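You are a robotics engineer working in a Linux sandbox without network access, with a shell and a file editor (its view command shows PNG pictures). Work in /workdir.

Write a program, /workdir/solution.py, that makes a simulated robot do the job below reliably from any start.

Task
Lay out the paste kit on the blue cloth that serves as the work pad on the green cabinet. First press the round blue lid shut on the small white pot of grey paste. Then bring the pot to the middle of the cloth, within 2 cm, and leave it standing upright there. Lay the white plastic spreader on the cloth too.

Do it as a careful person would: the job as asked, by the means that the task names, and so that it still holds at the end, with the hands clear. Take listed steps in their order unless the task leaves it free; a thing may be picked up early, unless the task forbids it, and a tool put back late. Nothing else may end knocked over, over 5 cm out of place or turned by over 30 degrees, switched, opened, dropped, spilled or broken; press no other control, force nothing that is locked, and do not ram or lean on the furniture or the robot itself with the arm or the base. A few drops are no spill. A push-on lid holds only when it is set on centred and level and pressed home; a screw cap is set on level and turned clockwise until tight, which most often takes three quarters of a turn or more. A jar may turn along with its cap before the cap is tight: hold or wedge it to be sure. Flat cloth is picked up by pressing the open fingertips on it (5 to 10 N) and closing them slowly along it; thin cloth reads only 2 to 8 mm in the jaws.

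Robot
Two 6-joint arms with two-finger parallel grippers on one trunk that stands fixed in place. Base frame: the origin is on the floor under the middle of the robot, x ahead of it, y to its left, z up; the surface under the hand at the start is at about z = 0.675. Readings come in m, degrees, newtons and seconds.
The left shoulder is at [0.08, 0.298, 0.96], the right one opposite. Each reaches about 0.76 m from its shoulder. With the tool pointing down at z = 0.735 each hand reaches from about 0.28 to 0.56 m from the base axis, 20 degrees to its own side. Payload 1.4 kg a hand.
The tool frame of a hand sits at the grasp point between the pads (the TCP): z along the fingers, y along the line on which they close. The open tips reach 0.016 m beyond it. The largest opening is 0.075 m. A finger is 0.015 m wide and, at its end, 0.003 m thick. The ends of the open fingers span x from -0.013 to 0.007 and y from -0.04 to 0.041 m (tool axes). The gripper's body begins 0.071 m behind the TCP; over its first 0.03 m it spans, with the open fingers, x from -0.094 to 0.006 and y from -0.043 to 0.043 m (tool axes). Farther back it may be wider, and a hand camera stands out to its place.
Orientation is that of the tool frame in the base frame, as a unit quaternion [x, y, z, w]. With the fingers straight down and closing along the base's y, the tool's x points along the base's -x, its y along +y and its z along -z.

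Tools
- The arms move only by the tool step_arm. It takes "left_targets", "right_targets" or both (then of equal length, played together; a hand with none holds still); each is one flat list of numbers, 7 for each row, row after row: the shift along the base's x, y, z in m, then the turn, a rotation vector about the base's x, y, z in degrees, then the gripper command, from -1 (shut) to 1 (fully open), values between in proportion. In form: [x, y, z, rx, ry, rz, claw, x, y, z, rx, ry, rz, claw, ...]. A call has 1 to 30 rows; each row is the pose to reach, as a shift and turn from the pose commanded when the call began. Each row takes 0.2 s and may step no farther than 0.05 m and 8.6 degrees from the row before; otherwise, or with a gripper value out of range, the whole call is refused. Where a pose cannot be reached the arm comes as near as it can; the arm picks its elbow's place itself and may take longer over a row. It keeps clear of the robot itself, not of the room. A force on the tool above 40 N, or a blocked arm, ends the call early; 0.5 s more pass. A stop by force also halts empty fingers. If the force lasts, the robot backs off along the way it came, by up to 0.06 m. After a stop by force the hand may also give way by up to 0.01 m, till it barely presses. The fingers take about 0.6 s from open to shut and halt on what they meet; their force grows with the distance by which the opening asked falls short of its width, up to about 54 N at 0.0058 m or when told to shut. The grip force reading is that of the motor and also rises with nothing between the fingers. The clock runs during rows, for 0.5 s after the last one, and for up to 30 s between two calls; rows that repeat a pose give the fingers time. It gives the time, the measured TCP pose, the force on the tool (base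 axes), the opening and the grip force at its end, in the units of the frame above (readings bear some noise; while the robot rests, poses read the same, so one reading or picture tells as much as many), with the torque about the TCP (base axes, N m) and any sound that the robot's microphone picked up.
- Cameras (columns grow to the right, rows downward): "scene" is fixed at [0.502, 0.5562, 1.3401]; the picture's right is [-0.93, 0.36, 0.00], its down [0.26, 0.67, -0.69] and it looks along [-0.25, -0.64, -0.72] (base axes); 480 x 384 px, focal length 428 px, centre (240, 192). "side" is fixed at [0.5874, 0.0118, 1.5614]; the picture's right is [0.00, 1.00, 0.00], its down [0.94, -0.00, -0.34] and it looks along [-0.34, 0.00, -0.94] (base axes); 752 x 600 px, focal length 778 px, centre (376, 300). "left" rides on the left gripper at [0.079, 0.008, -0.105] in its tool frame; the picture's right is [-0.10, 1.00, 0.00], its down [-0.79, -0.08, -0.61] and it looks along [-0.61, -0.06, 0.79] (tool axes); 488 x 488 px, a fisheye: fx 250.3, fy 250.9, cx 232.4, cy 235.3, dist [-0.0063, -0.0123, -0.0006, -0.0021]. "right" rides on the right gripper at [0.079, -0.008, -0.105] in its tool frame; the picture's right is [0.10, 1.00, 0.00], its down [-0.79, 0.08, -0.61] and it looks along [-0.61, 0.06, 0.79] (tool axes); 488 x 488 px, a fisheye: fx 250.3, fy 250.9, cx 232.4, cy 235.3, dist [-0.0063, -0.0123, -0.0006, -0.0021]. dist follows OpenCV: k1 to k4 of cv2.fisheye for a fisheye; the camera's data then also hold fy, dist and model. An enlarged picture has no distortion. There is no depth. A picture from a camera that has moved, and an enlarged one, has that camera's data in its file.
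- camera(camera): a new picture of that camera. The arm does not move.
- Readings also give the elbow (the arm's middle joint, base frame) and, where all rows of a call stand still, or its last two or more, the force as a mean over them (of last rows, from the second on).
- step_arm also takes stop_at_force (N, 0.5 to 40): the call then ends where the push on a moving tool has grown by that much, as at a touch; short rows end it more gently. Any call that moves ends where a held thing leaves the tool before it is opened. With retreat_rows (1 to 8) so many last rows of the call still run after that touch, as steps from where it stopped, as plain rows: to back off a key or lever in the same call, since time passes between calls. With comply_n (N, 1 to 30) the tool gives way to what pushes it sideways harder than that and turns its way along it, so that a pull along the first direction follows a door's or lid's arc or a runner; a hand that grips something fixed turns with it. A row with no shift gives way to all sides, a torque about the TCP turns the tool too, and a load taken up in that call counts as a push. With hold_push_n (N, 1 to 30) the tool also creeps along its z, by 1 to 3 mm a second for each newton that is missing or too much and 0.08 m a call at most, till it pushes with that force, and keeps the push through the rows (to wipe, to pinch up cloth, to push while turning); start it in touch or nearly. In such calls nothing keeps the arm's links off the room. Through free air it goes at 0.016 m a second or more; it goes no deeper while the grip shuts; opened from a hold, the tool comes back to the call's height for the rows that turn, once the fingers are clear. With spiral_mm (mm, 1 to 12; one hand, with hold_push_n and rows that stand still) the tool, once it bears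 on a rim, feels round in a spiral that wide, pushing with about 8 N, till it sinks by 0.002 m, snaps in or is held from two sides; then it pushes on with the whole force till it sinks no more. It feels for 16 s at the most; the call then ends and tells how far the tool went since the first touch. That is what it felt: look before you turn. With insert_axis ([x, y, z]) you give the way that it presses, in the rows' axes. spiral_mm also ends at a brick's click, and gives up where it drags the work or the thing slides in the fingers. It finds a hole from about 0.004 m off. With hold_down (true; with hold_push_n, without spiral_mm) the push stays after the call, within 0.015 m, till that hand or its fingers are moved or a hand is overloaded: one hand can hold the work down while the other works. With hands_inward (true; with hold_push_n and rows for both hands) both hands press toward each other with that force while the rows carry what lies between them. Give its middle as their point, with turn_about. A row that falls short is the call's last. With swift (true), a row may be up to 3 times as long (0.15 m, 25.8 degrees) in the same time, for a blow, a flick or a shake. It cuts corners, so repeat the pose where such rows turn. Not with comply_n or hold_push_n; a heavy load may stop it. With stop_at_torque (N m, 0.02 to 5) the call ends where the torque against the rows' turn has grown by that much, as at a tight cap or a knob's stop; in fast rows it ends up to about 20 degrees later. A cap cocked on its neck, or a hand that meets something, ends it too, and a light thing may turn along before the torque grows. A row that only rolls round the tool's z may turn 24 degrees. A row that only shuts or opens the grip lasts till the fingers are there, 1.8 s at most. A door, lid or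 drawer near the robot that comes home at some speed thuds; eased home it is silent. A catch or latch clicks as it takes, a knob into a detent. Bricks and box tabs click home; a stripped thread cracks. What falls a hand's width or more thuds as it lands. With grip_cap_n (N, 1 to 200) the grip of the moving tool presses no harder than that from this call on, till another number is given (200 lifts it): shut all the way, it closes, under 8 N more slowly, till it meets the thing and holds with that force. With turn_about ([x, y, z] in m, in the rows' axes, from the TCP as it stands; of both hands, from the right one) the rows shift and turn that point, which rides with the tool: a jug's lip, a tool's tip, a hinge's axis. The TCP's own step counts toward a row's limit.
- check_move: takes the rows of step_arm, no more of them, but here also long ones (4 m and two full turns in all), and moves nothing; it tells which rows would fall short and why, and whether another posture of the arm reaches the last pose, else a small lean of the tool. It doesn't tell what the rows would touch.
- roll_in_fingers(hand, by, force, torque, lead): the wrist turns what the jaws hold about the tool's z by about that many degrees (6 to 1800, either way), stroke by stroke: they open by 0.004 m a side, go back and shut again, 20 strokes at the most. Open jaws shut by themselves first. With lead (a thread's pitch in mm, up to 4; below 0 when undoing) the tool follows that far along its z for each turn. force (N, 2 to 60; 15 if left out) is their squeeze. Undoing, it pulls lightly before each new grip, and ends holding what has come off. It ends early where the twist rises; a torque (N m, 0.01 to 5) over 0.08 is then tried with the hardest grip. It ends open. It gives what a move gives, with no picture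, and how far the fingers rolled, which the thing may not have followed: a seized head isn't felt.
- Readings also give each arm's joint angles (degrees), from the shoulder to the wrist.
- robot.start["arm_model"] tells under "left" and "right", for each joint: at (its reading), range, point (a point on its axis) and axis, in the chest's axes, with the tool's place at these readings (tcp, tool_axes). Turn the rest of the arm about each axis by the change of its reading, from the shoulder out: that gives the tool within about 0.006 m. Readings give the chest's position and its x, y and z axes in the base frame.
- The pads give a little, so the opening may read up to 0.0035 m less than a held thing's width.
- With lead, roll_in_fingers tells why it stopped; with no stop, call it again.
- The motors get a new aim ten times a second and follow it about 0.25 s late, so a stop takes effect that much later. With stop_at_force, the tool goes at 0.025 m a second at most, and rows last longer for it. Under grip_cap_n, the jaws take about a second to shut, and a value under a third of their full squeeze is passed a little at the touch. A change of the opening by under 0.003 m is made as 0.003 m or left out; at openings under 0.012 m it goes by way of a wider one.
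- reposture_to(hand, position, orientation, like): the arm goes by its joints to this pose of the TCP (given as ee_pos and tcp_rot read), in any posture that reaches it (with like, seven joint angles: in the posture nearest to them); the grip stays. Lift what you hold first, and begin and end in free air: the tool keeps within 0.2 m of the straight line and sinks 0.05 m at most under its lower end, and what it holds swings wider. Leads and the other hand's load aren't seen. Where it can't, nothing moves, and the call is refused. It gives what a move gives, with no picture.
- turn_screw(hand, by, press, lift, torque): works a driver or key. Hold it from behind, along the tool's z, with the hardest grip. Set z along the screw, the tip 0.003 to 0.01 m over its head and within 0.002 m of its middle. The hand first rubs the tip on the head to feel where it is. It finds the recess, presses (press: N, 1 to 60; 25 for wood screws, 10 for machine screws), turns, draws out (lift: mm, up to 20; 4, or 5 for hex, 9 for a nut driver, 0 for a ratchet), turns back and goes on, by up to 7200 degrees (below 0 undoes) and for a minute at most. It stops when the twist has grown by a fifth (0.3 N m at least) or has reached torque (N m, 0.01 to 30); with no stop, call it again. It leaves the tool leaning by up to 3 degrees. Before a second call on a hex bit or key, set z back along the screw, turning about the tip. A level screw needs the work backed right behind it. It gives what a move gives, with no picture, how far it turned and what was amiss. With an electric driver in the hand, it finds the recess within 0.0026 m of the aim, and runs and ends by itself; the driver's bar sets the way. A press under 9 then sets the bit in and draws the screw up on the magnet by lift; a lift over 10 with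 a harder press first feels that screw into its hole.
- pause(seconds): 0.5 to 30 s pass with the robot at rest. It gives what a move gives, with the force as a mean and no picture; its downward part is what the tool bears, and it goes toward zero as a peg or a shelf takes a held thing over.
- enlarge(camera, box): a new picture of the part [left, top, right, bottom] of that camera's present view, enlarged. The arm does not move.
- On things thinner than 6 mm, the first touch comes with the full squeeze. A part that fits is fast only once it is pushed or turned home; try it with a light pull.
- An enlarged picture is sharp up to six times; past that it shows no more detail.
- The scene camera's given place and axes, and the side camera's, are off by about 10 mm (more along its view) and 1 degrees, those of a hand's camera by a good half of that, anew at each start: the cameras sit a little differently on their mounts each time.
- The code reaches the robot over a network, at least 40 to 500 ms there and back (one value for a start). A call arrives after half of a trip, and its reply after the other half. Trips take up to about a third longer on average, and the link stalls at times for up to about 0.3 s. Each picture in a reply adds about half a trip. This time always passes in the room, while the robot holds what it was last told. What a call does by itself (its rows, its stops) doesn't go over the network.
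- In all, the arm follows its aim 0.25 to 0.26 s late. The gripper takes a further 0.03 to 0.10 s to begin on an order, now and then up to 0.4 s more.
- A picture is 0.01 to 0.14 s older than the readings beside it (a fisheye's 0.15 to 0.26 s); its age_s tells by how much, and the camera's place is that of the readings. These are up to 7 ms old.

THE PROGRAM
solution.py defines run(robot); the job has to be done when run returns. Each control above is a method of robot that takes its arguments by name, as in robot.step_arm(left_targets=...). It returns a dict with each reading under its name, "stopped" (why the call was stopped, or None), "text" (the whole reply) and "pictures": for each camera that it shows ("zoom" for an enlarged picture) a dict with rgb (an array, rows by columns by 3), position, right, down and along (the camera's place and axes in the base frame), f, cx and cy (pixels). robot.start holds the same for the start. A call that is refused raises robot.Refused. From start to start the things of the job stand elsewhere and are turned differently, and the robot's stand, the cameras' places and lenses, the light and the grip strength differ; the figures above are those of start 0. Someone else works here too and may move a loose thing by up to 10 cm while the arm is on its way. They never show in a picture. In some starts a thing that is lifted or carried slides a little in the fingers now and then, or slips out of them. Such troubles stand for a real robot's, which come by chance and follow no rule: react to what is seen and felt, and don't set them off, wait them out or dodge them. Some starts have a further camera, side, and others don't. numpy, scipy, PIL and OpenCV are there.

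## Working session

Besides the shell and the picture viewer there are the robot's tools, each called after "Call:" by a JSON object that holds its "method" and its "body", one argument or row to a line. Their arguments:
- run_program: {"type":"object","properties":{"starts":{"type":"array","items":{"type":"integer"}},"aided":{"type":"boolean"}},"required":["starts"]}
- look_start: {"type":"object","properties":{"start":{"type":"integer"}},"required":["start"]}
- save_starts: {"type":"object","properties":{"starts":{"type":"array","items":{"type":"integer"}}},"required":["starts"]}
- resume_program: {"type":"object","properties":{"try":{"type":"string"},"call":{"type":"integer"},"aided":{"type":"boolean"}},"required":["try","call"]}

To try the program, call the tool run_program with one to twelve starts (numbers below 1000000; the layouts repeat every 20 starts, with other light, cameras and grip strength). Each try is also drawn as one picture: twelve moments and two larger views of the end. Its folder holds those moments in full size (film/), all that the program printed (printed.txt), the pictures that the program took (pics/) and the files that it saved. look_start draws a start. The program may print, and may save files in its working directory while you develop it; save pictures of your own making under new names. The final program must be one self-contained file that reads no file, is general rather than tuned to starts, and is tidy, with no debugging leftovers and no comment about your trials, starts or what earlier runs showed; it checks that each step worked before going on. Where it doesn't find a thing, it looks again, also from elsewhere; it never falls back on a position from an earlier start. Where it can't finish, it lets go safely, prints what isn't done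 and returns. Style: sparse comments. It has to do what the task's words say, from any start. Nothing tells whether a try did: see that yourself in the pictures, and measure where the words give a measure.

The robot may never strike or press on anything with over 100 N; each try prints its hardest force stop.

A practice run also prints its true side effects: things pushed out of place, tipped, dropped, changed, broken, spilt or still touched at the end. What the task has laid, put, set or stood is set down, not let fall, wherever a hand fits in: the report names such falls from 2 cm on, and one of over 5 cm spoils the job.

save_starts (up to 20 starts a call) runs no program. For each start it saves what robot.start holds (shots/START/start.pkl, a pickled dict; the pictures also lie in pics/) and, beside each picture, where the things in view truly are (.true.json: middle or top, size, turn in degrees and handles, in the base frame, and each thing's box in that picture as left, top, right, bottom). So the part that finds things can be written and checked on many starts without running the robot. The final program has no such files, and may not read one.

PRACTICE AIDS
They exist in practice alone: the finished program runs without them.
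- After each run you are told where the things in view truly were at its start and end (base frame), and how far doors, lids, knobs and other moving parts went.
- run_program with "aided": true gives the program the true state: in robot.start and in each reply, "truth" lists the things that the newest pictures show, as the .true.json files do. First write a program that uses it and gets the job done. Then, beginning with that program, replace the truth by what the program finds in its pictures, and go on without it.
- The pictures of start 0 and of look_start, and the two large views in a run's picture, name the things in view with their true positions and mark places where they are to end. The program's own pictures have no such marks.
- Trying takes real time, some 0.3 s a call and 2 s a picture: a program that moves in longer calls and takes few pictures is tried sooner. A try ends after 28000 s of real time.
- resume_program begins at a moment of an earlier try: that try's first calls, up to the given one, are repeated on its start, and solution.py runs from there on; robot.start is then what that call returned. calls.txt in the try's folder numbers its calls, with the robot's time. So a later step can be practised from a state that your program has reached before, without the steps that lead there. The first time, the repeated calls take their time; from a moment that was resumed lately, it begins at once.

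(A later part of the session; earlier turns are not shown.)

```bash
cd /workdir && ls && wc -l src/*.py && cat src/a_vision.py
```

```text
brief.py
build.py
ex2.py
ex3.py
ex4.py
exlib.py
kin.py
kinlib.py
lag.py
mont.py
pics
rep.py
runs
shots
solution.py
src
src_v1
start0
stats.py
summ.py
t1.py
t10.py
t11.py
t2.py
t3.py
t4.py
t5.py
t6.py
t7.py
t8.py
t9.py
v
vis0.py
  346 src/a_vision.py
  303 src/b_arm.py
  424 src/c_job.py
   39 src/z_dev.py
 1112 total
"""Press the lid on the paste pot, stand the pot on the middle of the cloth, lay the spreader by it."""
import contextlib
import itertools
from collections import namedtuple

import cv2
import numpy as np
from scipy import ndimage
from scipy.spatial.transform import Rotation

UP = np.array([0.0, 0.0, 1.0])
TABLE = 0.675
CLOTH_SIDE, CLOTH_THICK = 0.32, 0.004
SPREADER_LENGTH = 0.105

Cylinder = namedtuple("Cylinder", "colour radius bottom top")
LID = Cylinder("blue", 0.0245, 0.0, 0.010)
POT = Cylinder("white", 0.022, 0.0, 0.020)
LID_HOME = Cylinder("blue", LID.radius, 0.013, 0.023)
POT_BELOW_LID = Cylinder("white", POT.radius, 0.0, 0.010)
SHAPES = {"lid": [LID], "pot": [POT], "shut pot": [POT_BELOW_LID, LID_HOME]}
FOOT, BACK_RIM, FRONT_RIM, FLANK = range(4)

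Round = namedtuple("Round", "base axis")
Stick = namedtuple("Stick", "middle along on_cloth")
Cloth = namedtuple("Cloth", "middle axes weight")


class Trouble(Exception):
    """A step did not work out."""


def unit(v):
    return v / np.maximum(np.linalg.norm(v, axis=-1, keepdims=True), 1e-12)


def flat(v):
    return np.asarray(v, float) * [1, 1, 0]


def span(v):
    return float(np.linalg.norm(flat(v)))


def heading(v):
    return float(np.degrees(np.arctan2(v[1], v[0])))


def level_vector(degrees):
    return np.array([np.cos(np.radians(degrees)), np.sin(np.radians(degrees)), 0.0])


def turn(axis, degrees):
    return Rotation.from_rotvec(np.asarray(axis) * np.radians(degrees)).as_matrix()


def rotvec(matrix):
    return Rotation.from_matrix(matrix).as_rotvec()


def angle(a, b):
    return float(np.degrees(np.arccos(np.clip(unit(a) @ unit(b), -1, 1))))


def upright(axis):
    """The smallest rotation that makes this axis vertical."""
    return turn(unit(np.cross(axis, UP)), angle(axis, UP))


def grid(centre, reach, step):
    xs, ys = (np.arange(c - r, c + r, step) for c, r in zip(centre, np.broadcast_to(reach, 2)))
    return np.stack(np.meshgrid(xs, ys, [centre[2]], indexing="ij"), -1)[:, :, 0]


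def worktop(z, step):
    return grid([0.5, 0.0, z], (0.36, 0.56), step)


# ---------------------------------------------------------------- pictures

class View:
    """A picture with its camera model; `table` is the worktop's height in the camera's frame."""

    def __init__(self, picture, light=150.0):
        self.rgb = np.asarray(picture["rgb"], np.float32)
        self.pos = np.array(picture["position"], float)
        axes = np.array([picture[k] for k in ("right", "down", "along")], float)
        self.axes = Rotation.from_matrix(axes).as_matrix()
        self.focal = np.array([picture["f"], picture.get("fy", picture["f"])])
        self.centre = np.array([picture["cx"], picture["cy"]])
        self.dist = np.array(picture["dist"]) if picture.get("model") == "fisheye" else None
        self.table = TABLE
        green = self.rgb[is_green(self.rgb), 1]
        self.light = float(np.median(green)) if green.size > 5000 else light

    def project(self, points):
        q = (np.asarray(points) - self.pos) @ self.axes.T
        if self.dist is None:
            return q[..., :2] / np.maximum(q[..., 2:], 1e-3) * self.focal + self.centre
        off = np.minimum(np.arctan2(np.linalg.norm(q[..., :2], axis=-1, keepdims=True), q[..., 2:]), 1.45)
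        bent = off * np.polyval(np.r_[self.dist[::-1], 1.0], off * off)
        return unit(q[..., :2]) * bent * self.focal + self.centre

    def at_pixels(self, pixels):
        rows, columns = pixels[..., 1] - 0.5, pixels[..., 0] - 0.5
        return np.stack([ndimage.map_coordinates(self.rgb[..., k], [rows, columns], order=1)
                         for k in range(3)], -1)

    def at(self, points):
        return self.at_pixels(self.project(points))

    def is_white(self, rgb, least=0.45):
        r, g, b = np.moveaxis(rgb, -1, 0)
        return (g > least * self.light) & (r > 0.72 * g) & (r < 1.25 * g) & (b > 0.62 * g) & (b < 1.25 * g)


def is_green(rgb):
    r, g, b = np.moveaxis(rgb, -1, 0)
    return (g > 35) & (r < 0.78 * g) & (b < 0.6 * g)


def is_blue(rgb):
    r, g, b = np.moveaxis(rgb, -1, 0)
    return (b > 45) & (b > 1.15 * g) & (b > 1.55 * r)


def cyan(rgb):
    """What tells the lid's blue from the cloth's."""
    return rgb[..., 1] - 0.7 * rgb[..., 0]


def is_ground(rgb):
    return is_green(rgb) | is_blue(rgb)


def find_round(view, name, near=None, reach=0.03):
    """The foot of the lid, the pot or the shut pot, to a few millimetres."""
    shape = SHAPES[name][-1]
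    spots = worktop(view.table, 0.003) if near is None else grid(near, reach, 0.0015)
    spots = spots.reshape(-1, 3)

    def ring(size, height, degrees):
        front = unit(flat(view.pos - spots))[:, None]
        a = np.radians(degrees)[:, None]
        way = front * np.cos(a) + np.cross(UP, front) * np.sin(a)
        return view.at(spots[:, None] + way * size * shape.radius + UP * height)

    if shape.colour == "blue":
        spots = spots[is_blue(ring(0.85, shape.top, np.array([0, 120, 240]))).sum(1) >= 2]
    else:
        spots = spots[view.is_white(ring(1.0, 0.4 * shape.top, np.array([0])), 0.25)[:, 0]]
    if not len(spots):
        return None
    top = ring(0.85 if shape.colour == "blue" else 0.65, shape.top, np.arange(0, 360, 20))
    front, back = np.arange(-90, 91, 20), np.arange(90, 271, 20)
    around = np.hstack([ring(1.2, 0, front), ring(1.2, shape.top, back)])
    if shape.colour == "blue":
        inner, outer = (is_blue(c) * cyan(c) / view.light for c in (top, around))
        shade = inner.mean(1)
        contrast = shade - np.sort(outer, 1)[:, -8:].mean(1)
        score = contrast * (shade > 0.25) * (is_ground(around).mean(1) > 0.5)
        least = 0.08
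    else:
        wall = ring(1.0, 0.2 * shape.top, front[1:-1])
        hidden = is_blue(top) & (near is not None)
        inner = (view.is_white(top) + 0.8 * hidden).mean(1) * view.is_white(wall, 0.25).mean(1)
        score, least = inner * is_ground(around).mean(1), 0.55
    best = score.argmax()
    if score[best] < least:
        return None
    peak = (score > 0.93 * score[best]) & (np.linalg.norm(spots - spots[best], axis=1) < 0.012)
    return spots[peak].mean(0)


def surround(along):
    """Points just beside and beyond a spreader that lies this way, from its middle."""
    half = SPREADER_LENGTH / 2
    beside = [np.linspace(-0.9, 0.9, 7)[:, None] * half * along + s * 0.015 * np.cross(UP, along) for s in (1, -1)]
    return np.vstack(beside + [s * (half + 0.014) * along for s in (1, -1)])


def find_spreader(view, near=None, reach=0.04):
    """The spreader's middle and the direction from its handle to its blade."""
    z = view.table + 0.004
    spots = worktop(z, 0.003) if near is None else grid([near[0], near[1], z], reach, 0.002)
    colours = view.at(spots)
    in_the_open = ndimage.uniform_filter(is_ground(colours).astype(float), 15) > 0.3
    spots = spots[view.is_white(colours, 0.65) & in_the_open]
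    if not len(spots):
        return None
    half = SPREADER_LENGTH / 2
    steps = np.linspace(-0.9, 0.9, 13)[:, None] * half
    best = (0.6, None, None)
    for degrees in range(0, 180, 5):
        along = level_vector(degrees)
        body = view.is_white(view.at(spots[:, None] + steps * along), 0.65).mean(1)
        score = body * is_ground(view.at(spots[:, None] + surround(along))).mean(1)
        if score.max() > best[0]:
            best = (score.max(), spots[score.argmax()], along)
    _, middle, along = best
    if middle is None:
        return None
    for _ in range(2):
        local = grid([0, 0, 0], (half + 0.012, 0.012), 0.0007)
        points = middle + local[..., :1] * along + local[..., 1:2] * np.cross(UP, along)
        points = points[view.is_white(view.at(points), 0.65)]
        centroid = points.mean(0)
        along = np.linalg.svd(points - centroid, full_matrices=False)[2][0]
        middle = centroid + along * np.percentile((points - centroid) @ along, [1, 99]).mean()
    lengthwise = (points - middle) @ along
    blade_ahead = (lengthwise > 0.6 * half).sum() > (lengthwise < -0.6 * half).sum()
    on_cloth = is_blue(view.at(middle + surround(along))).mean() > 0.95
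    return Stick(middle - UP * 0.004, along if blade_ahead else -along, on_cloth)


def find_cloth(view):
    """The square that fits the cloth's edges, where they border on the green top."""
    points = worktop(view.table + CLOTH_THICK / 2, 0.002)
    colours = view.at(points)
    labels, count = ndimage.label(ndimage.binary_opening(is_blue(colours), iterations=2))
    if not count:
        return None
    sizes = np.bincount(labels.ravel())[1:] * 0.002 ** 2
    if sizes.max() < 0.2 * CLOTH_SIDE ** 2:
        return None
    cloth = ndimage.binary_fill_holes(labels == sizes.argmax() + 1)
    edge = cloth & ~ndimage.binary_erosion(cloth) & ndimage.binary_dilation(is_green(colours), iterations=3)
    if edge.sum() < 60:
        return None
    outward = -unit(np.stack(np.gradient(ndimage.gaussian_filter(cloth.astype(float), 3)), -1)[edge])
    yaw = np.degrees(np.angle(((outward @ [1, 1j]) ** 4).sum())) / 4
    axes = np.array([level_vector(yaw), level_vector(yaw + 90)])
    middle, weight = UP * (view.table + CLOTH_THICK), 1.0
    for axis in axes:
        sides = {s: points[edge][outward @ axis[:2] * s > 0.9] @ axis for s in (1, -1)}
        sides = {s: p for s, p in sides.items() if len(p) >= 25}
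        if not sides:
            return None
        guesses = [np.mean(np.percentile(p, [20, 50, 80])) - s * CLOTH_SIDE / 2 for s, p in sides.items()]
        if np.ptp(guesses) > 0.2 * CLOTH_SIDE:
            return None
        middle = middle + axis * np.mean(guesses)
        weight *= 1.0 if len(sides) == 2 else 0.3
    return Cloth(middle, axes, weight * min(1.0, edge.sum() / 500))


def outline(camera, thing, shape):
    """Points on a cylinder's visible edges, their tangents and what kind of edge each lies on."""
    base, axis = thing
    front = unit(np.cross(np.cross(axis, camera - base), axis))
    side = np.cross(axis, front)
    limb = np.arccos(min(shape.radius / max((camera - base) @ front, 1e-6), 0.99))
    near = np.linspace(-limb, limb, 38)[1:-1]
    far = np.linspace(limb, 2 * np.pi - limb, 46)[1:-1]
    flank = np.tile(np.linspace(shape.bottom, shape.top, 8)[1:-1], 2)
    kinds = np.repeat([FOOT, BACK_RIM, FRONT_RIM, FLANK], [len(near), len(far), len(near), len(flank)])
    a = np.r_[near, far, near, np.repeat([limb, -limb], len(flank) // 2)][:, None]
    z = np.r_[np.full(len(near), shape.bottom), np.full(len(far) + len(near), shape.top), flank][:, None]
    out = front * np.cos(a) + side * np.sin(a)
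    tangents = np.where(kinds[:, None] == FLANK, axis, np.cross(axis, out))
    return base + axis * z + out * shape.radius, tangents, kinds


def find_edges(view, thing, shape, kinds, reach):
    """Where the picture shows the edges near the outline: pixels, outward normals, and which count."""
    points, tangents, kind = outline(view.pos, thing, shape)
    pixels = view.project(points)
    along = unit(view.project(points + 1e-4 * tangents) - pixels)
    normals = along[:, ::-1] * [1, -1]
    heights = np.where(kind == FRONT_RIM, shape.top, (shape.top + shape.bottom) / 2)[:, None]
    inward = view.project(thing.base + thing.axis * heights) - pixels
    normals *= -np.sign((inward * normals).sum(1))[:, None]
    steps = np.arange(-reach - 4, reach + 4.1, 0.5)
    lines = pixels[:, None] + normals[:, None] * steps[:, None]
    rgb = np.mean([view.at_pixels(lines + k * along[:, None]) for k in (-1, 0, 1)], 0)
    r, g, b = np.moveaxis(rgb, -1, 0)
    on_blue = is_blue(rgb[:, -1])[:, None]
    if shape.colour == "blue":
        signal = np.where(on_blue, cyan(rgb), b - 0.35 * g - 0.5 * r)
    else:
        signal = np.where(on_blue, r, b - 0.35 * g)
    signal = np.where(kind[:, None] == FRONT_RIM, b, signal)
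    drop = -ndimage.gaussian_filter1d(signal, 2.0, axis=1, order=1)
    each, peak = np.arange(len(kind)), drop[:, 8:-8].argmax(1) + 8
    before, top, after = (drop[each, peak + k] for k in (-1, 0, 1))
    offsets = steps[peak] + 0.25 * (before - after) / np.minimum(before - 2 * top + after, -1e-6)
    inside = rgb[each, peak - 6]
    own = inside[:, 2] > 1.5 * inside[:, 0] if shape.colour == "blue" else ~is_ground(inside)
    wanted = np.isin(kind, kinds)
    found = wanted & own & (top > 1.2) & (top >= before) & (top >= after)
    return pixels + normals * offsets[:, None], normals, found, wanted


def fit_round(view, thing, parts, lean=0.1, reaches=(18, 10, 5, 3, 3)):
    """Refine a round thing's pose from its edges; also gives the share of them that agree.

    `parts` pairs each cylinder with the kinds of edge to use, `lean` says how far (rad) the axis may be off.
    """
    first_axis, share = thing.axis, 0.0
    prior = np.diag([30.0, 30.0, 30.0, 1 / lean, 1 / lean]) ** 2
    for reach in reaches:
        edges = [find_edges(view, thing, shape, [k for k in kinds if k != FRONT_RIM or reach <= 5], reach)
                 for shape, kinds in parts]
        pixels, normals, found, wanted = (np.concatenate(column) for column in zip(*edges))
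        if found.sum() < 15:
            return thing, 0.0

        def moved(step):
            return Round(thing.base + step[:3], unit(thing.axis + np.r_[step[3:], 0]))

        def misses(step):
            points = np.vstack([outline(view.pos, moved(step), shape)[0] for shape, _ in parts])
            return ((view.project(points) - pixels) * normals).sum(1)[found]

        for _ in range(4):
            miss = misses(np.zeros(5))
            slopes = np.stack([(misses(step) - miss) / 1e-5 for step in np.eye(5) * 1e-5], 1)
            spread = max(0.4, 1.5 * np.median(np.abs(miss)))
            weighted = slopes.T / (spread ** 2 + (miss / 1.5) ** 2)
            pull = prior @ np.r_[0, 0, 0, (thing.axis - first_axis)[:2]]
            thing = moved(-np.linalg.solve(weighted @ slopes + prior, weighted @ miss + pull))
        share = (np.abs(miss) < 1.0).sum() / wanted.sum()
    return thing, share


def sight_fingertip(view, tip, forward):
    """The direction in which the camera sees the end of the dark finger that should be near `tip`."""
    ray = unit(tip - view.pos)
    ahead = unit(forward - ray * (forward @ ray))
    steps = np.arange(-0.022, 0.022, 0.0002)
    points = tip + steps[:, None, None] * ahead + steps[None, :, None] * np.cross(ray, ahead)
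    rgb = cv2.GaussianBlur(view.at(points), (0, 0), 1.0)
    shade = rgb.max(-1)
    own, behind = np.percentile(shade[:20], 12), np.percentile(shade[len(steps) // 4:], 30)
    grey = (shade < 1.9 * rgb.min(-1) + 10) & (rgb[..., 2] - rgb[..., 0] < 0.16 * behind)
    dark = grey & (shade < min((own + behind) / 2, 1.9 * own))
    labels, _ = ndimage.label(ndimage.binary_opening(dark, iterations=2))
    entering = labels[0][labels[0] > 0]
    if not len(entering):
        return None
    finger = labels == np.bincount(entering).argmax()
    end = np.nonzero(finger.any(1))[0].max()
    if not (30 < end < len(steps) - 8 and 5 < finger[end - 10].sum() < 35 and finger[end - 30].sum() < 50):
        return None
    column = np.nonzero(finger[end - 7:end - 2])[1].mean()
    return unit(points[end, int(round(column))] - view.pos)
```

```bash
cd /workdir && cat src/b_arm.py
```

```text
# ---------------------------------------------------------------- arms

Pose = namedtuple("Pose", "at axes")

OPENING = 0.075
TIP = np.array([0.004, 0.0, 0.015])
PITCHES = range(15, 34, 2)
JOINT_PLAY = np.radians([0.13, 0.7, 0.3, 0.3, 0.22, 0.18])
LOW_MARGIN, HIGH_MARGIN = np.radians([[5, 5, 35, 5, 5, 5], [5, 5, 12, 5, 5, 5]])
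MOST_LEAD = np.radians([1.0, 2.0, 2.0, 2.0, 1.5, 1.5])
JOINT_STIFFNESS = np.array([80, 80, 80, 10, 10, 10])


def tool_axes(yaw, pitch):
    """Fingers down and pitched toward `yaw`, closing across it."""
    return turn(UP, yaw) @ turn([0, 1, 0], 180 - pitch)


def shifted(pose, shift):
    return Pose(pose.at + shift, pose.axes)


def in_world(pose, thing):
    return Round(pose.at + pose.axes @ thing.base, pose.axes @ thing.axis)


def in_tool(pose, thing):
    return Round((thing.base - pose.at) @ pose.axes, thing.axis @ pose.axes)


class Chain:
    """An arm's kinematics."""

    def __init__(self, model, chest):
        self.joints = np.linalg.norm(model["axis"], axis=1) > 0.5
        self.zero = np.radians(model["at"])[self.joints]
        self.low, self.high = np.radians(model["range"])[self.joints].T
        self.points = np.array(model["point"])[self.joints] + chest
        self.axes = unit(np.array(model["axis"])[self.joints])
        self.tool = Pose(np.array(model["tcp"]) + chest, Rotation.from_matrix(model["tool_axes"]).as_matrix().T)

    def forward(self, q):
        """The tool's pose and its Jacobian."""
        turns = Rotation.from_rotvec(self.axes * (q - self.zero)[:, None]).as_matrix()
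        rotation, shift, axes, points = np.eye(3), np.zeros(3), [], []
        for axis, point, joint_turn in zip(self.axes, self.points, turns):
            axes.append(rotation @ axis)
            points.append(rotation @ point + shift)
            rotation = rotation @ joint_turn
            shift = points[-1] - rotation @ point
        at = rotation @ self.tool.at + shift
        return Pose(at, rotation @ self.tool.axes), np.hstack([np.cross(axes, at - np.array(points)), axes]).T

    def solve(self, goal, q):
        """Joint angles for a pose, or None."""
        for _ in range(40):
            pose, jacobian = self.forward(q)
            miss = np.r_[goal.at - pose.at, rotvec(goal.axes @ pose.axes.T)]
            if np.abs(miss).max() < 1e-6:
                return q
            step = np.linalg.solve(jacobian.T @ jacobian + 1e-5 * np.eye(6), jacobian.T @ miss)
            q = np.clip(q + step * min(1.0, 0.4 / np.abs(step).max()), self.low, self.high)
        return None


class Arm:
    """One arm with its hand camera. Poses are the readings with the hand's true lean put in."""

    def __init__(self, robot, side):
        self.robot, self.side = robot, side
        self.chain = Chain(robot.start["arm_model"][side], np.array(robot.start["chest position"]))
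        self.lean, self.table, self.levelled = np.eye(3), TABLE, False
        self.mount, self.mounts = np.zeros(3), []
        self.play, self.lead = np.zeros(6), np.zeros(6)
        self.push, self.pushed_at = 0.0, TIP
        self.claw, self.parked = 1.0, False
        self.load, self.load_width, self.snapped = None, None, False
        self.take_in(robot.start)
        self.aim = self.angles
        view = View(robot.start["pictures"][side])
        at, axes = self.read
        self.camera = Pose((view.pos - at) @ axes, view.axes @ axes)
        self.light = view.light
        self.box = [int(v) for v in np.tile(view.project(at + axes @ TIP), 2) + [-105, -130, 105, 80]]

    def take_in(self, reply):
        def value(name):
            return reply[f"{self.side}_{name}"]

        self.read = Pose(np.array(value("ee_pos")), Rotation.from_quat(value("tcp_rot")).as_matrix())
        self.angles = np.radians(value("joint angles"))[self.chain.joints]
        self.width = value("grip_width")
        self.force = np.array(value("wrist_force"))  # dev

    def outward(self, point):
        return unit(flat(point - self.chain.points[0]))

    def distance(self, point):
        return span(point - self.chain.points[0])

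    def bearing(self, point):
        return heading(self.outward(point))

    def on_table(self, point):
        return flat(point) + UP * self.table

    def lean_at(self, point):
        swing = turn(UP, self.bearing(point))
        return swing @ self.lean @ swing.T

    @property
    def pose(self):
        return Pose(self.read.at, self.lean_at(self.read.at) @ self.read.axes)

    @property
    def tip(self):
        return self.pose.at + self.pose.axes @ TIP

    def as_read(self, pose):
        return Pose(pose.at, self.lean_at(pose.at).T @ pose.axes)

    def tip_at(self, point, pitch, yaw=None):
        axes = tool_axes(self.bearing(point) if yaw is None else yaw, pitch)
        return Pose(point - axes @ TIP, axes)

    def reaches(self, pose):
        q = self.chain.solve(self.as_read(pose), self.chain.zero)
        return q is not None and np.all((q > self.chain.low + LOW_MARGIN) & (q < self.chain.high - HIGH_MARGIN))

    def pitch_for(self, *points):
        """The least pitch of the hand that reaches all of these points, or else the greatest."""
        fitting = (p for p in PITCHES if all(self.reaches(self.tip_at(point, p)) for point in points))
        return next(fitting, PITCHES[-1])

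    def toward(self, point, pitch):
        """The point, or as far toward it as the hand gets at this pitch."""
        steps = (point - self.outward(point) * back for back in np.arange(0, 0.2, 0.005))
        return next((step for step in steps if self.reaches(self.tip_at(step, pitch))), point)

    def follow(self, path, rubbing=True, **options):
        """Play a path of joint angles; a joint that turns is led by the play that its friction takes."""
        while len(path) > 1:
            origin, _ = self.chain.forward(path[0] + self.play)
            rows = []
            for before, q in zip(path, path[1:31]):
                if rubbing:
                    self.play = np.clip(self.play + 8 * (q - before), -JOINT_PLAY, JOINT_PLAY)
                pose, _ = self.chain.forward(q + self.play)
                rows += [*(pose.at - origin.at), *np.degrees(rotvec(pose.axes @ origin.axes.T)), self.claw]
            path = path[30:]
            self.parked = False
            reply = self.robot.step_arm(**{f"{self.side}_targets": [float(v) for v in rows]}, **options)
            self.take_in(reply)
            self.snapped |= any("heard" in line and "snap" in line for line in reply["text"].splitlines())
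            if reply["stopped"]:
                self.aim, self.play, self.lead, self.push = self.angles, np.zeros(6), np.zeros(6), 0.0
            if self.load and self.width < 0.5 * self.load_width:
                name, self.load = self.load, None
                raise Trouble(f"the {name} slipped out of the fingers")
            if reply["stopped"]:
                raise Trouble(reply["stopped"])

    def move(self, goal, pace=0.024, gain=0.5):
        """Go straight to the goal, by `pace` a row, making up for a share (`gain`) of the last miss."""
        if self.push:
            self.press(self.pushed_at, 0.0)
        reached = self.chain.solve(self.read, self.angles)
        lead = self.lead + gain * (self.aim - (self.angles if reached is None else reached))
        lead = np.clip(lead, -MOST_LEAD, MOST_LEAD)
        q, self.lead = self.aim + self.lead - lead, lead
        start, goal = self.chain.forward(q)[0], self.as_read(goal)
        twist = rotvec(goal.axes @ start.axes.T)
        count = int(max(np.linalg.norm(goal.at - start.at), 0.3 * np.linalg.norm(twist)) / pace) + 1
        path = []
        for share in np.linspace(0, 1, count + 1):
            axes = Rotation.from_rotvec(share * twist).as_matrix() @ start.axes
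            q = self.chain.solve(Pose(start.at + share * (goal.at - start.at), axes), q)
            if q is None:
                raise Trouble("the place is out of reach")
            path.append(q)
        self.aim = q
        self.follow(path + [q])

    def settle(self, goal, within=0.0015, pace=0.006):
        """Move, and correct till the hand is there; False if it is held up, and then it stops pushing."""
        leads = []
        for _ in range(5):
            self.move(goal, pace)
            dev.note("  settle", _ + 1, (self.pose.at - goal.at) * 1000, np.degrees(rotvec(self.pose.axes @ goal.axes.T)), "lead", np.degrees(self.lead))  # dev
            leads.append(self.lead)
            if np.linalg.norm(self.pose.at - goal.at) < within:
                return True
        if self.pose.at[2] - goal.at[2] > 0.001:
            self.aim, self.lead = self.aim + self.lead - leads[0], leads[0]
            self.move(Pose(np.r_[goal.at[:2], self.pose.at[2]], goal.axes), pace, gain=0)
            dev.note("  unwound", (self.pose.at - goal.at) * 1000)  # dev
        return False

    def lower(self, goal):
        """Go down to the goal, or a little past it, till something bears the hand; then ease off."""
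        for height in np.arange(self.pose.at[2] - goal.at[2] - 0.008, -0.025, -0.004):
            self.move(shifted(goal, UP * height), 0.003, gain=0)
            rest = self.pose.at[2] - goal.at[2]
            dev.note("  lower", height * 1000, (self.pose.at - goal.at) * 1000)  # dev
            if rest - height > 0.005:
                self.move(shifted(goal, UP * (rest - 0.002)), 0.003, gain=0)
                dev.note("  eased", (self.pose.at - goal.at) * 1000)  # dev
                return
        raise Trouble("nothing was felt under the hand")

    def press(self, point, force):
        """Press straight down at a point of the tool by winding up the soft joints; False if the arm gives out."""
        pose, jacobian = self.chain.forward(self.aim)
        down = -self.lean_at(pose.at).T @ UP
        give = jacobian.T @ np.r_[down, np.cross(pose.axes @ point, down)] / JOINT_STIFFNESS
        forces = np.linspace(self.push, force, int(abs(force - self.push) / 1.5) + 2)
        self.push, self.pushed_at = force, point
        try:
            self.follow([self.aim + give * f for f in forces], rubbing=False)
        except Trouble:
            if not self.load:
                raise
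            return False
        return True

    def open(self, width=OPENING):
        self.load, self.claw = None, 2 * min(width / OPENING, 1.0) - 1
        self.follow([self.angles] * 4)

    def grip(self, name, width, force):
        self.claw = -1.0
        self.follow([self.angles] * 5, grip_cap_n=force)
        dev.note("  grip", self.width)  # dev
        if abs(self.width - width) > 0.006:
            raise Trouble(f"the fingers missed the {name}")
        self.load, self.load_width = name, self.width

    def rise(self, height):
        """Lift the fingertips to this height over the table, if they are lower."""
        if self.push:
            self.press(self.pushed_at, 0.0)
        if self.tip[2] < self.table + height - 0.005:
            self.move(shifted(self.pose, UP * (self.table + height - self.tip[2])), 0.01)

    def stand_off(self, inward=-5, distance=0.26):
        """Hold the empty hand high, swung by so many degrees toward the robot's middle."""
        shoulder = self.chain.points[0]
        self.rise(0.07)
        point = flat(shoulder) + distance * level_vector(-inward * np.sign(shoulder[1])) + UP * (TABLE + 0.24)
        self.move(self.tip_at(point, 0))

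    def park(self):
        if not self.parked and not self.load:
            self.stand_off()
            self.parked = True

    def look(self, close=True):
        if close:
            picture = self.robot.enlarge(camera=self.side, box=self.box)["pictures"]["zoom"]
        else:
            picture = self.robot.camera(camera=self.side)["pictures"][self.side]
        view = View(picture, self.light)
        axes = view.axes.T @ self.camera.axes
        self.read = Pose(view.pos - axes @ self.camera.at, axes)
        self.place(view)
        if close and self.width > 0.06 and self.tip[2] > self.table + 0.03:
            self.sight_fingertips(view)
        return view

    def place(self, view):
        at, axes = self.pose
        view.pos, view.axes = at + axes @ (self.camera.at + self.mount), self.camera.axes @ axes.T
        view.table = self.table

    def sight_fingertips(self, view):
        """Tell where the camera truly sits on the hand from where it sees the open fingers."""
        axes, middle = self.pose.axes, self.tip
        gap = axes[:, 1] * (self.width + 0.003)
        rays = [sight_fingertip(view, middle + s * gap / 2, axes[:, 2]) for s in (1, -1)]
        if any(ray is None for ray in rays):
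            dev.note("  tips not seen")  # dev
            return
        pair = np.stack([rays[0], -rays[1]], 1)
        depths = np.linalg.lstsq(pair, gap, rcond=None)[0]
        dev.note("  tips", (self.mount + (middle - view.pos - depths @ rays / 2) @ axes) * 1000, np.linalg.norm(pair @ depths - gap) * 1000)  # dev
        if np.linalg.norm(pair @ depths - gap) < 0.0025:
            self.mounts.append(self.mount + (middle - view.pos - depths @ rays / 2) @ axes)
            self.mount = np.median(self.mounts, 0)
            self.place(view)

    def level_by(self, thing):
        """Learn the hand's lean and the table's height from a round thing that stands on the table."""
        at, fix = self.pose.at, upright(thing.axis)
        base = at + fix @ (thing.base - at)
        most_tilt, most_step = (4, 0.010) if self.levelled else (12, 0.025)
        if angle(thing.axis, UP) > most_tilt or abs(base[2] - self.table) > most_step:
            return thing
        swing = turn(UP, self.bearing(at))
        self.lean = swing.T @ fix @ swing @ self.lean
        self.table, self.levelled = base[2], True
        return Round(base, UP)
```

```bash
cd /workdir && cat src/c_job.py
```

```text
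# ---------------------------------------------------------------- the job

HOVER, CARRY = 0.05, 0.028
HOOK_TILT, HOOK_GAP = 16, 0.006
SEATED = 0.014
HANDLE_WIDTH, HANDLE_OFFSET, HANDLE_OPENING = 0.010, 0.012, 0.036
POT_WALL = (POT_BELOW_LID, (FOOT, FLANK))
EDGES = {"lid": [(LID, (FOOT, BACK_RIM, FLANK))],
         "pot": [(POT, (FOOT, FLANK))],
         "shut pot": [(LID_HOME, (FOOT, BACK_RIM, FLANK)), POT_WALL]}


def find(view, name):
    return find_spreader(view) if name == "spreader" else find_round(view, name)


def free_swings(view, point, yaw):
    """Turns of the hand about a round thing, those first that bring the open fingers down on bare ground."""
    def blocked(swing):
        spots = grid([0, OPENING / 2 + 0.002, 0], (0.009, 0.005), 0.002).reshape(-1, 3)
        spots = np.vstack([spots, -spots]) @ turn(UP, yaw + swing).T
        return round(4 * (1 - is_ground(view.at(point + spots)).mean()))

    return sorted((0, 25, -25, 50, -50, 75, -75), key=blocked)


class Job:
    def __init__(self, robot):
        self.robot = robot
        self.arms = [Arm(robot, "left"), Arm(robot, "right")]
        self.fixed = [name for name in ("side", "scene") if name in robot.start["pictures"]]
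        self.fixed = self.fixed[-1:]  # dev
        dev.note("cameras", list(robot.start["pictures"]))  # dev
        self.places, self.cloth = {}, None
        self.grasp, self.taken_from = None, None

    # ---- looking

    def park(self, but=None):
        for arm in self.arms:
            if arm is not but:
                arm.park()

    def views(self, first=None):
        """Pictures of the worktop: from the hand at work, the fixed cameras, then hands that move about."""
        if first:
            yield first.look(close=False)
            if first.load:
                self.carry_back(first)
        self.park()
        for name in self.fixed:
            yield View(self.robot.camera(camera=name)["pictures"][name])
        for arm in self.arms:
            yield arm.look(close=False)
        for arm in self.arms:
            if not arm.load:
                for inward, distance in ((35, 0.28), (15, 0.38), (45, 0.38)):
                    arm.stand_off(inward, distance)
                    yield arm.look(close=False)
                arm.park()

    def search(self, name, arm=None):
        for view in self.views(arm):
            found = find(view, name)
            if found is not None:
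                dev.note("search", name, getattr(found, "middle", found), dev.true(name))  # dev
                self.park(but=arm)
                return found
        raise Trouble(f"the {name} is nowhere to be seen")

    def survey(self, name):
        """Place the cloth and a round thing together, from the pictures that show both."""
        sightings = []
        for count, view in enumerate(self.views(), 1):
            cloth = find_cloth(view)
            view.table += CLOTH_THICK * (name == "shut pot")
            place = find_round(view, name)
            if cloth and place is not None:
                sightings.append((cloth, place, cloth.weight * (1.0 if count <= len(self.fixed) else 0.2)))
                dev.note("survey", count, name, (cloth.middle - place) * 1000, cloth.weight, "true", (dev.true("cloth") - dev.true(name)) * 1000)  # dev
            if count >= len(self.fixed) and sum(weight for _, _, weight in sightings) > 0.15:
                break
        if not sightings:
            raise Trouble(f"no picture shows both the cloth and the {name}")
        cloths, places, weights = zip(*sightings)
        self.cloth = cloths[np.argmax(weights)]._replace(middle=np.average([c.middle for c in cloths], 0, weights))
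        left_at = self.places.get(name)
        self.places[name] = np.average(places, 0, weights)
        if left_at is not None:
            self.anchor(name, left_at)
        return self.places[name]

    def anchor(self, name, place):
        """Take the cameras' error out of the cloth's place, once a hand has measured the thing seen with it."""
        error = flat(place - self.places[name])
        if span(error) < 0.045:
            self.cloth = self.cloth._replace(middle=self.cloth.middle + error)
            self.places[name] = self.places[name] + error
        dev.note("anchor", name, error * 1000, "cloth off", (self.cloth.middle - dev.true("cloth")) * 1000)  # dev

    def measure(self, arm, view, name, near):
        """The exact pose of a round thing that stands near a point, or None."""
        lean = 1e-3 if name == "pot" else 0.03 if arm.levelled else 0.1
        guesses = (find_round(view, name, near, 0.07), near)
        fits = [fit_round(view, Round(guess, UP), EDGES[name], lean) for guess in guesses if guess is not None]
        thing, share = max(fits, key=lambda fit: fit[1])
        dev.note("  measure", name, (thing.base - dev.true(name)) * 1000, np.degrees(thing.axis[:2]), np.array([f[1] for f in fits]), "from near", (near - thing.base) * 1000)  # dev
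        if share < 0.5 or not -0.02 < thing.base[2] - arm.table < 0.035:
            return None
        if name == "lid" or not arm.levelled:
            thing = arm.level_by(thing)
            arm.place(view)
        return thing

    def measure_grasp(self, arm, view):
        """See how the lid, or the shut pot, now sits in the fingers."""
        expected = in_world(arm.pose, self.grasp)
        fits = [fit_round(view, expected, EDGES[arm.load], 0.1, reaches)
                for reaches in ((8, 4, 3), (35, 20, 10, 5, 3, 3))]
        thing, share = max(fits, key=lambda fit: fit[1])
        dev.note("  grasp", (thing.base - expected.base) * 1000, np.degrees(thing.axis - expected.axis), np.array([f[1] for f in fits]))  # dev
        if share < 0.55:
            raise Trouble(f"the {arm.load} does not sit in the fingers as it should")
        self.grasp = in_tool(arm.pose, thing)
        return thing

    # ---- handling

    def arm_for(self, source, target):
        def effort(arm):
            can = arm.reaches(arm.tip_at(source, arm.pitch_for(source)))
            return not can, max(arm.distance(source), arm.distance(target))

        arm = min(self.arms, key=effort)
        self.park(but=arm)
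        return arm

    def pick_round(self, arm, name, *later):
        """Take the lid or the shut pot by the lid's sides, pitched so as to reach the later places too."""
        place, swing = arm.on_table(self.places[name]), None
        grip_height = SHAPES[name][-1].bottom + 0.0025

        def grip_point():
            return place + UP * grip_height - level_vector(arm.bearing(place) + (swing or 0)) * 0.003

        for count in range(10):
            pitch = arm.pitch_for(place, *later)
            if swing is None:
                height = HOVER if arm.mounts else HOVER + 0.012 * (count % 4)
                arm.rise(HOVER + grip_height)
                arm.move(arm.tip_at(arm.toward(grip_point() + UP * height, pitch), pitch))
            else:
                free = arm.settle(arm.tip_at(grip_point(), pitch, arm.bearing(place) + swing))
            view = arm.look()
            thing = self.measure(arm, view, name, place)
            if thing is None:
                arm.rise(HOVER + grip_height)
                place, swing = arm.on_table(self.search(name, arm)), None
                continue
            place = thing.base
            miss = grip_point() - arm.tip
            dev.note("pick", name, pitch, swing, miss * 1000, "true", (dev.true(name) - arm.tip) * 1000)  # dev
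            if swing is None:
                if span(miss) < 0.02 and arm.mounts:
                    swings = free_swings(view, place, arm.bearing(place))
                    swing = next((s for s in swings if arm.reaches(arm.tip_at(place, pitch, arm.bearing(place) + s))), 0)
            elif span(miss) > 0.01:
                swing = None
            elif span(miss) < 0.0035 and (-0.002 if free else -0.006) < miss[2] < 0.002:
                self.anchor(name, place)
                del self.places[name]
                base, axis = in_tool(arm.pose, thing)
                self.grasp, self.taken_from = Round(base * [1, 0, 1], axis), arm.pose
                arm.grip(name, 2 * LID.radius - 0.001, 40)
                arm.move(shifted(arm.pose, UP * CARRY), 0.01)
                return
        raise Trouble(f"the hand did not get to the {name}")

    def held_pitch(self):
        return angle(self.grasp.axis, -UP)

    def holding_at(self, arm, base, tilt=0.0):
        """The pose that puts the held round thing here, level or with its near edge tilted down."""
        axes = tool_axes(arm.bearing(base), self.held_pitch())
        axes = turn(np.cross(arm.outward(base), UP), tilt) @ upright(axes @ self.grasp.axis) @ axes
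        return Pose(base - axes @ self.grasp.base, axes)

    def put_down(self, arm, goal, opening):
        arm.settle(shifted(goal, UP * 0.012), 0.002, 0.01)
        arm.lower(goal)
        arm.open(opening)
        arm.move(shifted(arm.pose, UP * HOVER), 0.008)

    def carry_back(self, arm):
        over = shifted(self.taken_from, UP * CARRY)
        arm.rise(over.at[2] - arm.table - 0.015)
        arm.move(over, 0.015)

    def let_go(self):
        """Set down whatever is held where it came from, and lift the hands."""
        for arm in self.arms:
            if arm.parked:
                continue
            if arm.load:
                with self.trying():
                    self.carry_back(arm)
                    arm.lower(self.taken_from)
            with self.trying():
                arm.open(max(arm.width + 0.02, HANDLE_OPENING))
                arm.rise(0.08)
                arm.open()

    @contextlib.contextmanager
    def trying(self):
        try:
            yield
        except (Trouble, self.robot.Refused) as trouble:
            print(f"Trouble: {trouble}")
            dev.note("TROUBLE", trouble)  # dev

    def attempt(self, step):
        for _ in range(5):
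            with self.trying():
                step()
                return True
            self.let_go()
        return False

    # ---- first step: the lid

    def shut_pot(self):
        lid = self.survey("lid")
        if "pot" not in self.places:
            self.places["pot"] = self.search("pot")
        arm = self.arm_for(lid, self.places["pot"])
        self.pick_round(arm, "lid", self.places["pot"], self.cloth.middle)
        if span(lid - self.places["pot"]) < 0.045 and self.pot_hangs_on(arm):
            return
        for _ in range(4):
            if self.hook_lid_on(arm, self.hover_over_pot(arm)):
                self.press_lid(arm)
            arm.rise(0.038)
            if self.pot_hangs_on(arm):
                return
        raise Trouble("the lid did not go home")

    def hook_pose(self, arm, pot, height, ahead, tilt=HOOK_TILT):
        """The held lid's near edge at this height on the pot, and this much beyond the centred place."""
        outward = arm.outward(pot)
        edge = pot + outward * (ahead - LID.radius) + UP * height
        return self.holding_at(arm, edge + turn(np.cross(outward, UP), tilt) @ outward * LID.radius, tilt)

    def hover_over_pot(self, arm):
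        """Bring the lid, tilted, just over the pot's rim; gives the pot's foot."""
        pot, sure = arm.on_table(self.places["pot"]), False
        for _ in range(8):
            if sure:
                arm.settle(self.hook_pose(arm, pot, 0.026, -HOOK_GAP))
            else:
                arm.rise(CARRY + 0.006)
                arm.move(self.hook_pose(arm, pot, 0.031, 0.005), 0.015)
            view = arm.look()
            self.measure_grasp(arm, view)
            thing = self.measure(arm, view, "pot", pot)
            if thing is None:
                self.places["pot"] = self.search("pot", arm)
                pot, sure = arm.on_table(self.places["pot"]), False
                continue
            self.places["pot"] = pot = thing.base
            miss = self.hook_pose(arm, pot, 0.026, -HOOK_GAP).at - arm.pose.at
            dev.note("hover", miss * 1000, dev.gap())  # dev
            if np.linalg.norm(miss) < 0.004:
                return pot
            sure = span(miss) < 0.025
        raise Trouble("the lid did not get over the pot")

    def hook_lid_on(self, arm, pot):
        """Catch the pot's rim in the lid's low edge, so that the pot centres itself, and level the lid."""
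        arm.settle(self.hook_pose(arm, pot, 0.016, -HOOK_GAP), 0.002, 0.002)
        dev.note("hook down", dev.gap())  # dev
        arm.move(self.hook_pose(arm, pot, 0.016, 0.004), 0.002)
        dev.note("hook swept", (arm.pose.at - self.hook_pose(arm, pot, 0.016, 0.004).at) * 1000, dev.gap())  # dev
        arm.move(self.hook_pose(arm, pot, SEATED - 0.006, 0.010, 0), 0.004)
        dev.note("hook level", (arm.pose.at - self.hook_pose(arm, pot, SEATED, 0.01, 0).at) * 1000, dev.gap())  # dev
        arm.press(self.grasp.base, 3)
        view = arm.look()
        lid = self.measure_grasp(arm, view)
        thing, share = fit_round(view, Round(flat(lid.base) + UP * pot[2], UP), [POT_WALL], 1e-3)
        gap = lid.base - thing.base
        dev.note("seated?", gap * 1000, share, np.degrees(lid.axis[:2]), dev.gap(), arm.snapped)  # dev
        if share < 0.5:
            return False
        self.places["pot"] = thing.base
        return gap[2] < SEATED + 0.0025 and span(gap) < 0.004

    def press_lid(self, arm):
        """Press ever harder till the lid snaps; an arm that gives out first draws the pot nearer."""
        arm.snapped = False
        for _ in range(2):
            for force in range(9, 31, 3):
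                pressed = arm.press(self.grasp.base, force)
                dev.note("press", force, arm.snapped, arm.force, dev.gap())  # dev
                if arm.snapped or (pressed and force == 30):
                    return
                if not pressed:
                    break
            arm.move(shifted(arm.pose, -arm.outward(arm.tip) * 0.04), 0.005)
            self.places["pot"] = arm.on_table(in_world(arm.pose, self.grasp).base)

    def pot_hangs_on(self, arm):
        """The lid is home if the pot has come up with it."""
        view = arm.look()
        lid = self.measure_grasp(arm, view)
        pot = Round(lid.base - lid.axis * LID_HOME.bottom, lid.axis)
        fitted, share = fit_round(view, pot, [POT_WALL], 1e-3, (6, 3, 3))
        dev.note("follows?", (fitted.base - pot.base) * 1000, share, dev.gap())  # dev
        if share < 0.5 or np.linalg.norm(fitted.base - pot.base) > 0.004 or pot.base[2] < arm.table + 0.008:
            return False
        arm.load, self.grasp = "shut pot", in_tool(arm.pose, pot)
        self.taken_from = self.holding_at(arm, arm.on_table(pot.base))
        return True

    # ---- second step: the pot

    def centre_pot(self):
        for arm in self.arms:
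            if arm.load:
                self.stand_pot(arm)
        for tolerance in (0.010, 0.012, 0.015, 0.015):
            pot = self.survey("shut pot")
            if span(self.cloth.middle - pot) < tolerance:
                return
            arm = self.arm_for(pot, self.cloth.middle)
            self.pick_round(arm, "shut pot", self.cloth.middle)
            self.stand_pot(arm)
        raise Trouble("the pot did not get to the middle of the cloth")

    def stand_pot(self, arm):
        """Set the pot down on the cloth's middle, or as near to it as this arm gets."""
        goal = arm.toward(arm.on_table(self.cloth.middle) + UP * CLOTH_THICK, self.held_pitch())
        arm.move(self.holding_at(arm, goal + UP * (CARRY - CLOTH_THICK)), 0.015)
        with self.trying():
            self.measure_grasp(arm, arm.look())
        self.put_down(arm, self.holding_at(arm, goal - arm.outward(goal) * 0.003), OPENING)
        pot = self.measure(arm, arm.look(), "shut pot", goal)
        if pot is None or angle(pot.axis, UP) > 10:
            raise Trouble("the pot is not seen to stand")
        self.places["shut pot"] = pot.base

    # ---- third step: the spreader

    def lay_spreader(self):
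        stick = self.search("spreader")
        if stick.on_cloth:
            return
        arm = self.arm_for(stick.middle, stick.middle)
        spot = self.spot_for_spreader(arm, stick.middle)
        self.pick_spreader(arm, stick.middle, arm.pitch_for(spot))
        pitch = angle(arm.pose.axes[:, 2], -UP)
        spot = arm.toward(arm.on_table(spot) + UP * CLOTH_THICK, pitch)
        arm.move(arm.tip_at(spot + UP * (CARRY - CLOTH_THICK), pitch), 0.015)
        self.put_down(arm, arm.tip_at(spot, pitch), HANDLE_OPENING - 0.01)
        arm.open()
        if not self.search("spreader", arm).on_cloth:
            raise Trouble("the spreader does not lie wholly on the cloth")

    def spot_for_spreader(self, arm, source):
        """A place on the cloth that is clear of its edges and of the pot, and easy to reach."""
        def merit(spot):
            body = spot + np.linspace(-1, 1, 9)[:, None] * arm.outward(spot) * (SPREADER_LENGTH / 2 + HANDLE_OFFSET)
            from_edges = CLOTH_SIDE / 2 - np.abs((body - self.cloth.middle) @ self.cloth.axes.T).max()
            from_pot = np.linalg.norm(flat(body - self.places["shut pot"]), axis=1).min() - LID.radius - 0.015
            return min(from_edges, from_pot, 0.04) - max(arm.distance(spot) - 0.57, 0) - 0.05 * span(spot - source)

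        return max(grid(self.cloth.middle, CLOTH_SIDE / 2, 0.01).reshape(-1, 3), key=merit)

    def handle_grasp(self, arm, stick, pitch):
        """The hand at the spreader's handle, closing across it, or as nearly so as it can."""
        point = stick.middle - stick.along * HANDLE_OFFSET
        bearing = arm.bearing(point)
        swing = (heading(stick.along) - bearing + 90) % 180 - 90
        for skew, lean in itertools.product((0, 15, 30), (pitch, PITCHES[-1], 0)):
            pose = arm.tip_at(point, lean, bearing + swing - skew * np.sign(swing))
            if arm.reaches(pose):
                return pose
        raise Trouble("the spreader is out of reach")

    def pick_spreader(self, arm, place, pitch):
        goal = None
        for _ in range(8):
            if goal is None:
                point = arm.on_table(place) + UP * (HOVER + 0.02)
                arm.move(arm.tip_at(arm.toward(point, PITCHES[-1]), arm.pitch_for(point)))
                stick = find_spreader(arm.look(close=False), place, 0.13)
            else:
                arm.move(shifted(goal, UP * 0.035))
                stick = find_spreader(arm.look(), place)
            if stick is None:
                place, goal = self.search("spreader", arm).middle, None
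                continue
            place, close, goal = stick.middle, goal is not None, self.handle_grasp(arm, stick, pitch)
            dev.note("spreader", (stick.middle - dev.true("spreader")) * 1000, heading(stick.along), dev.truth.get("plastic paste spreader", {}).get("yaw"), (goal.at - arm.pose.at) * 1000, np.degrees(rotvec(goal.axes @ arm.pose.axes.T)))  # dev
            if close and span(goal.at - arm.pose.at) < 0.01 and angle(goal.axes[:, 1], arm.pose.axes[:, 1]) < 8:
                arm.open(HANDLE_OPENING)
                arm.settle(shifted(goal, UP * 0.012), 0.002)
                arm.lower(goal)
                self.taken_from = arm.pose
                arm.grip("spreader", HANDLE_WIDTH, 25)
                arm.move(shifted(arm.pose, UP * CARRY), 0.01)
                return
        raise Trouble("the hand did not get to the spreader")


def run(robot):
    job = Job(robot)
    steps = [(job.shut_pot, "press the lid shut"), (job.centre_pot, "stand the pot on the middle of the cloth"),
             (job.lay_spreader, "lay the spreader on the cloth"), (job.centre_pot, "check the pot's place")]
    while steps and job.attempt(steps[0][0]):
        steps.pop(0)
    with job.trying():
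        job.park()
    print("Not done: " + "; ".join(what for _, what in steps) if steps else "Done.")
```

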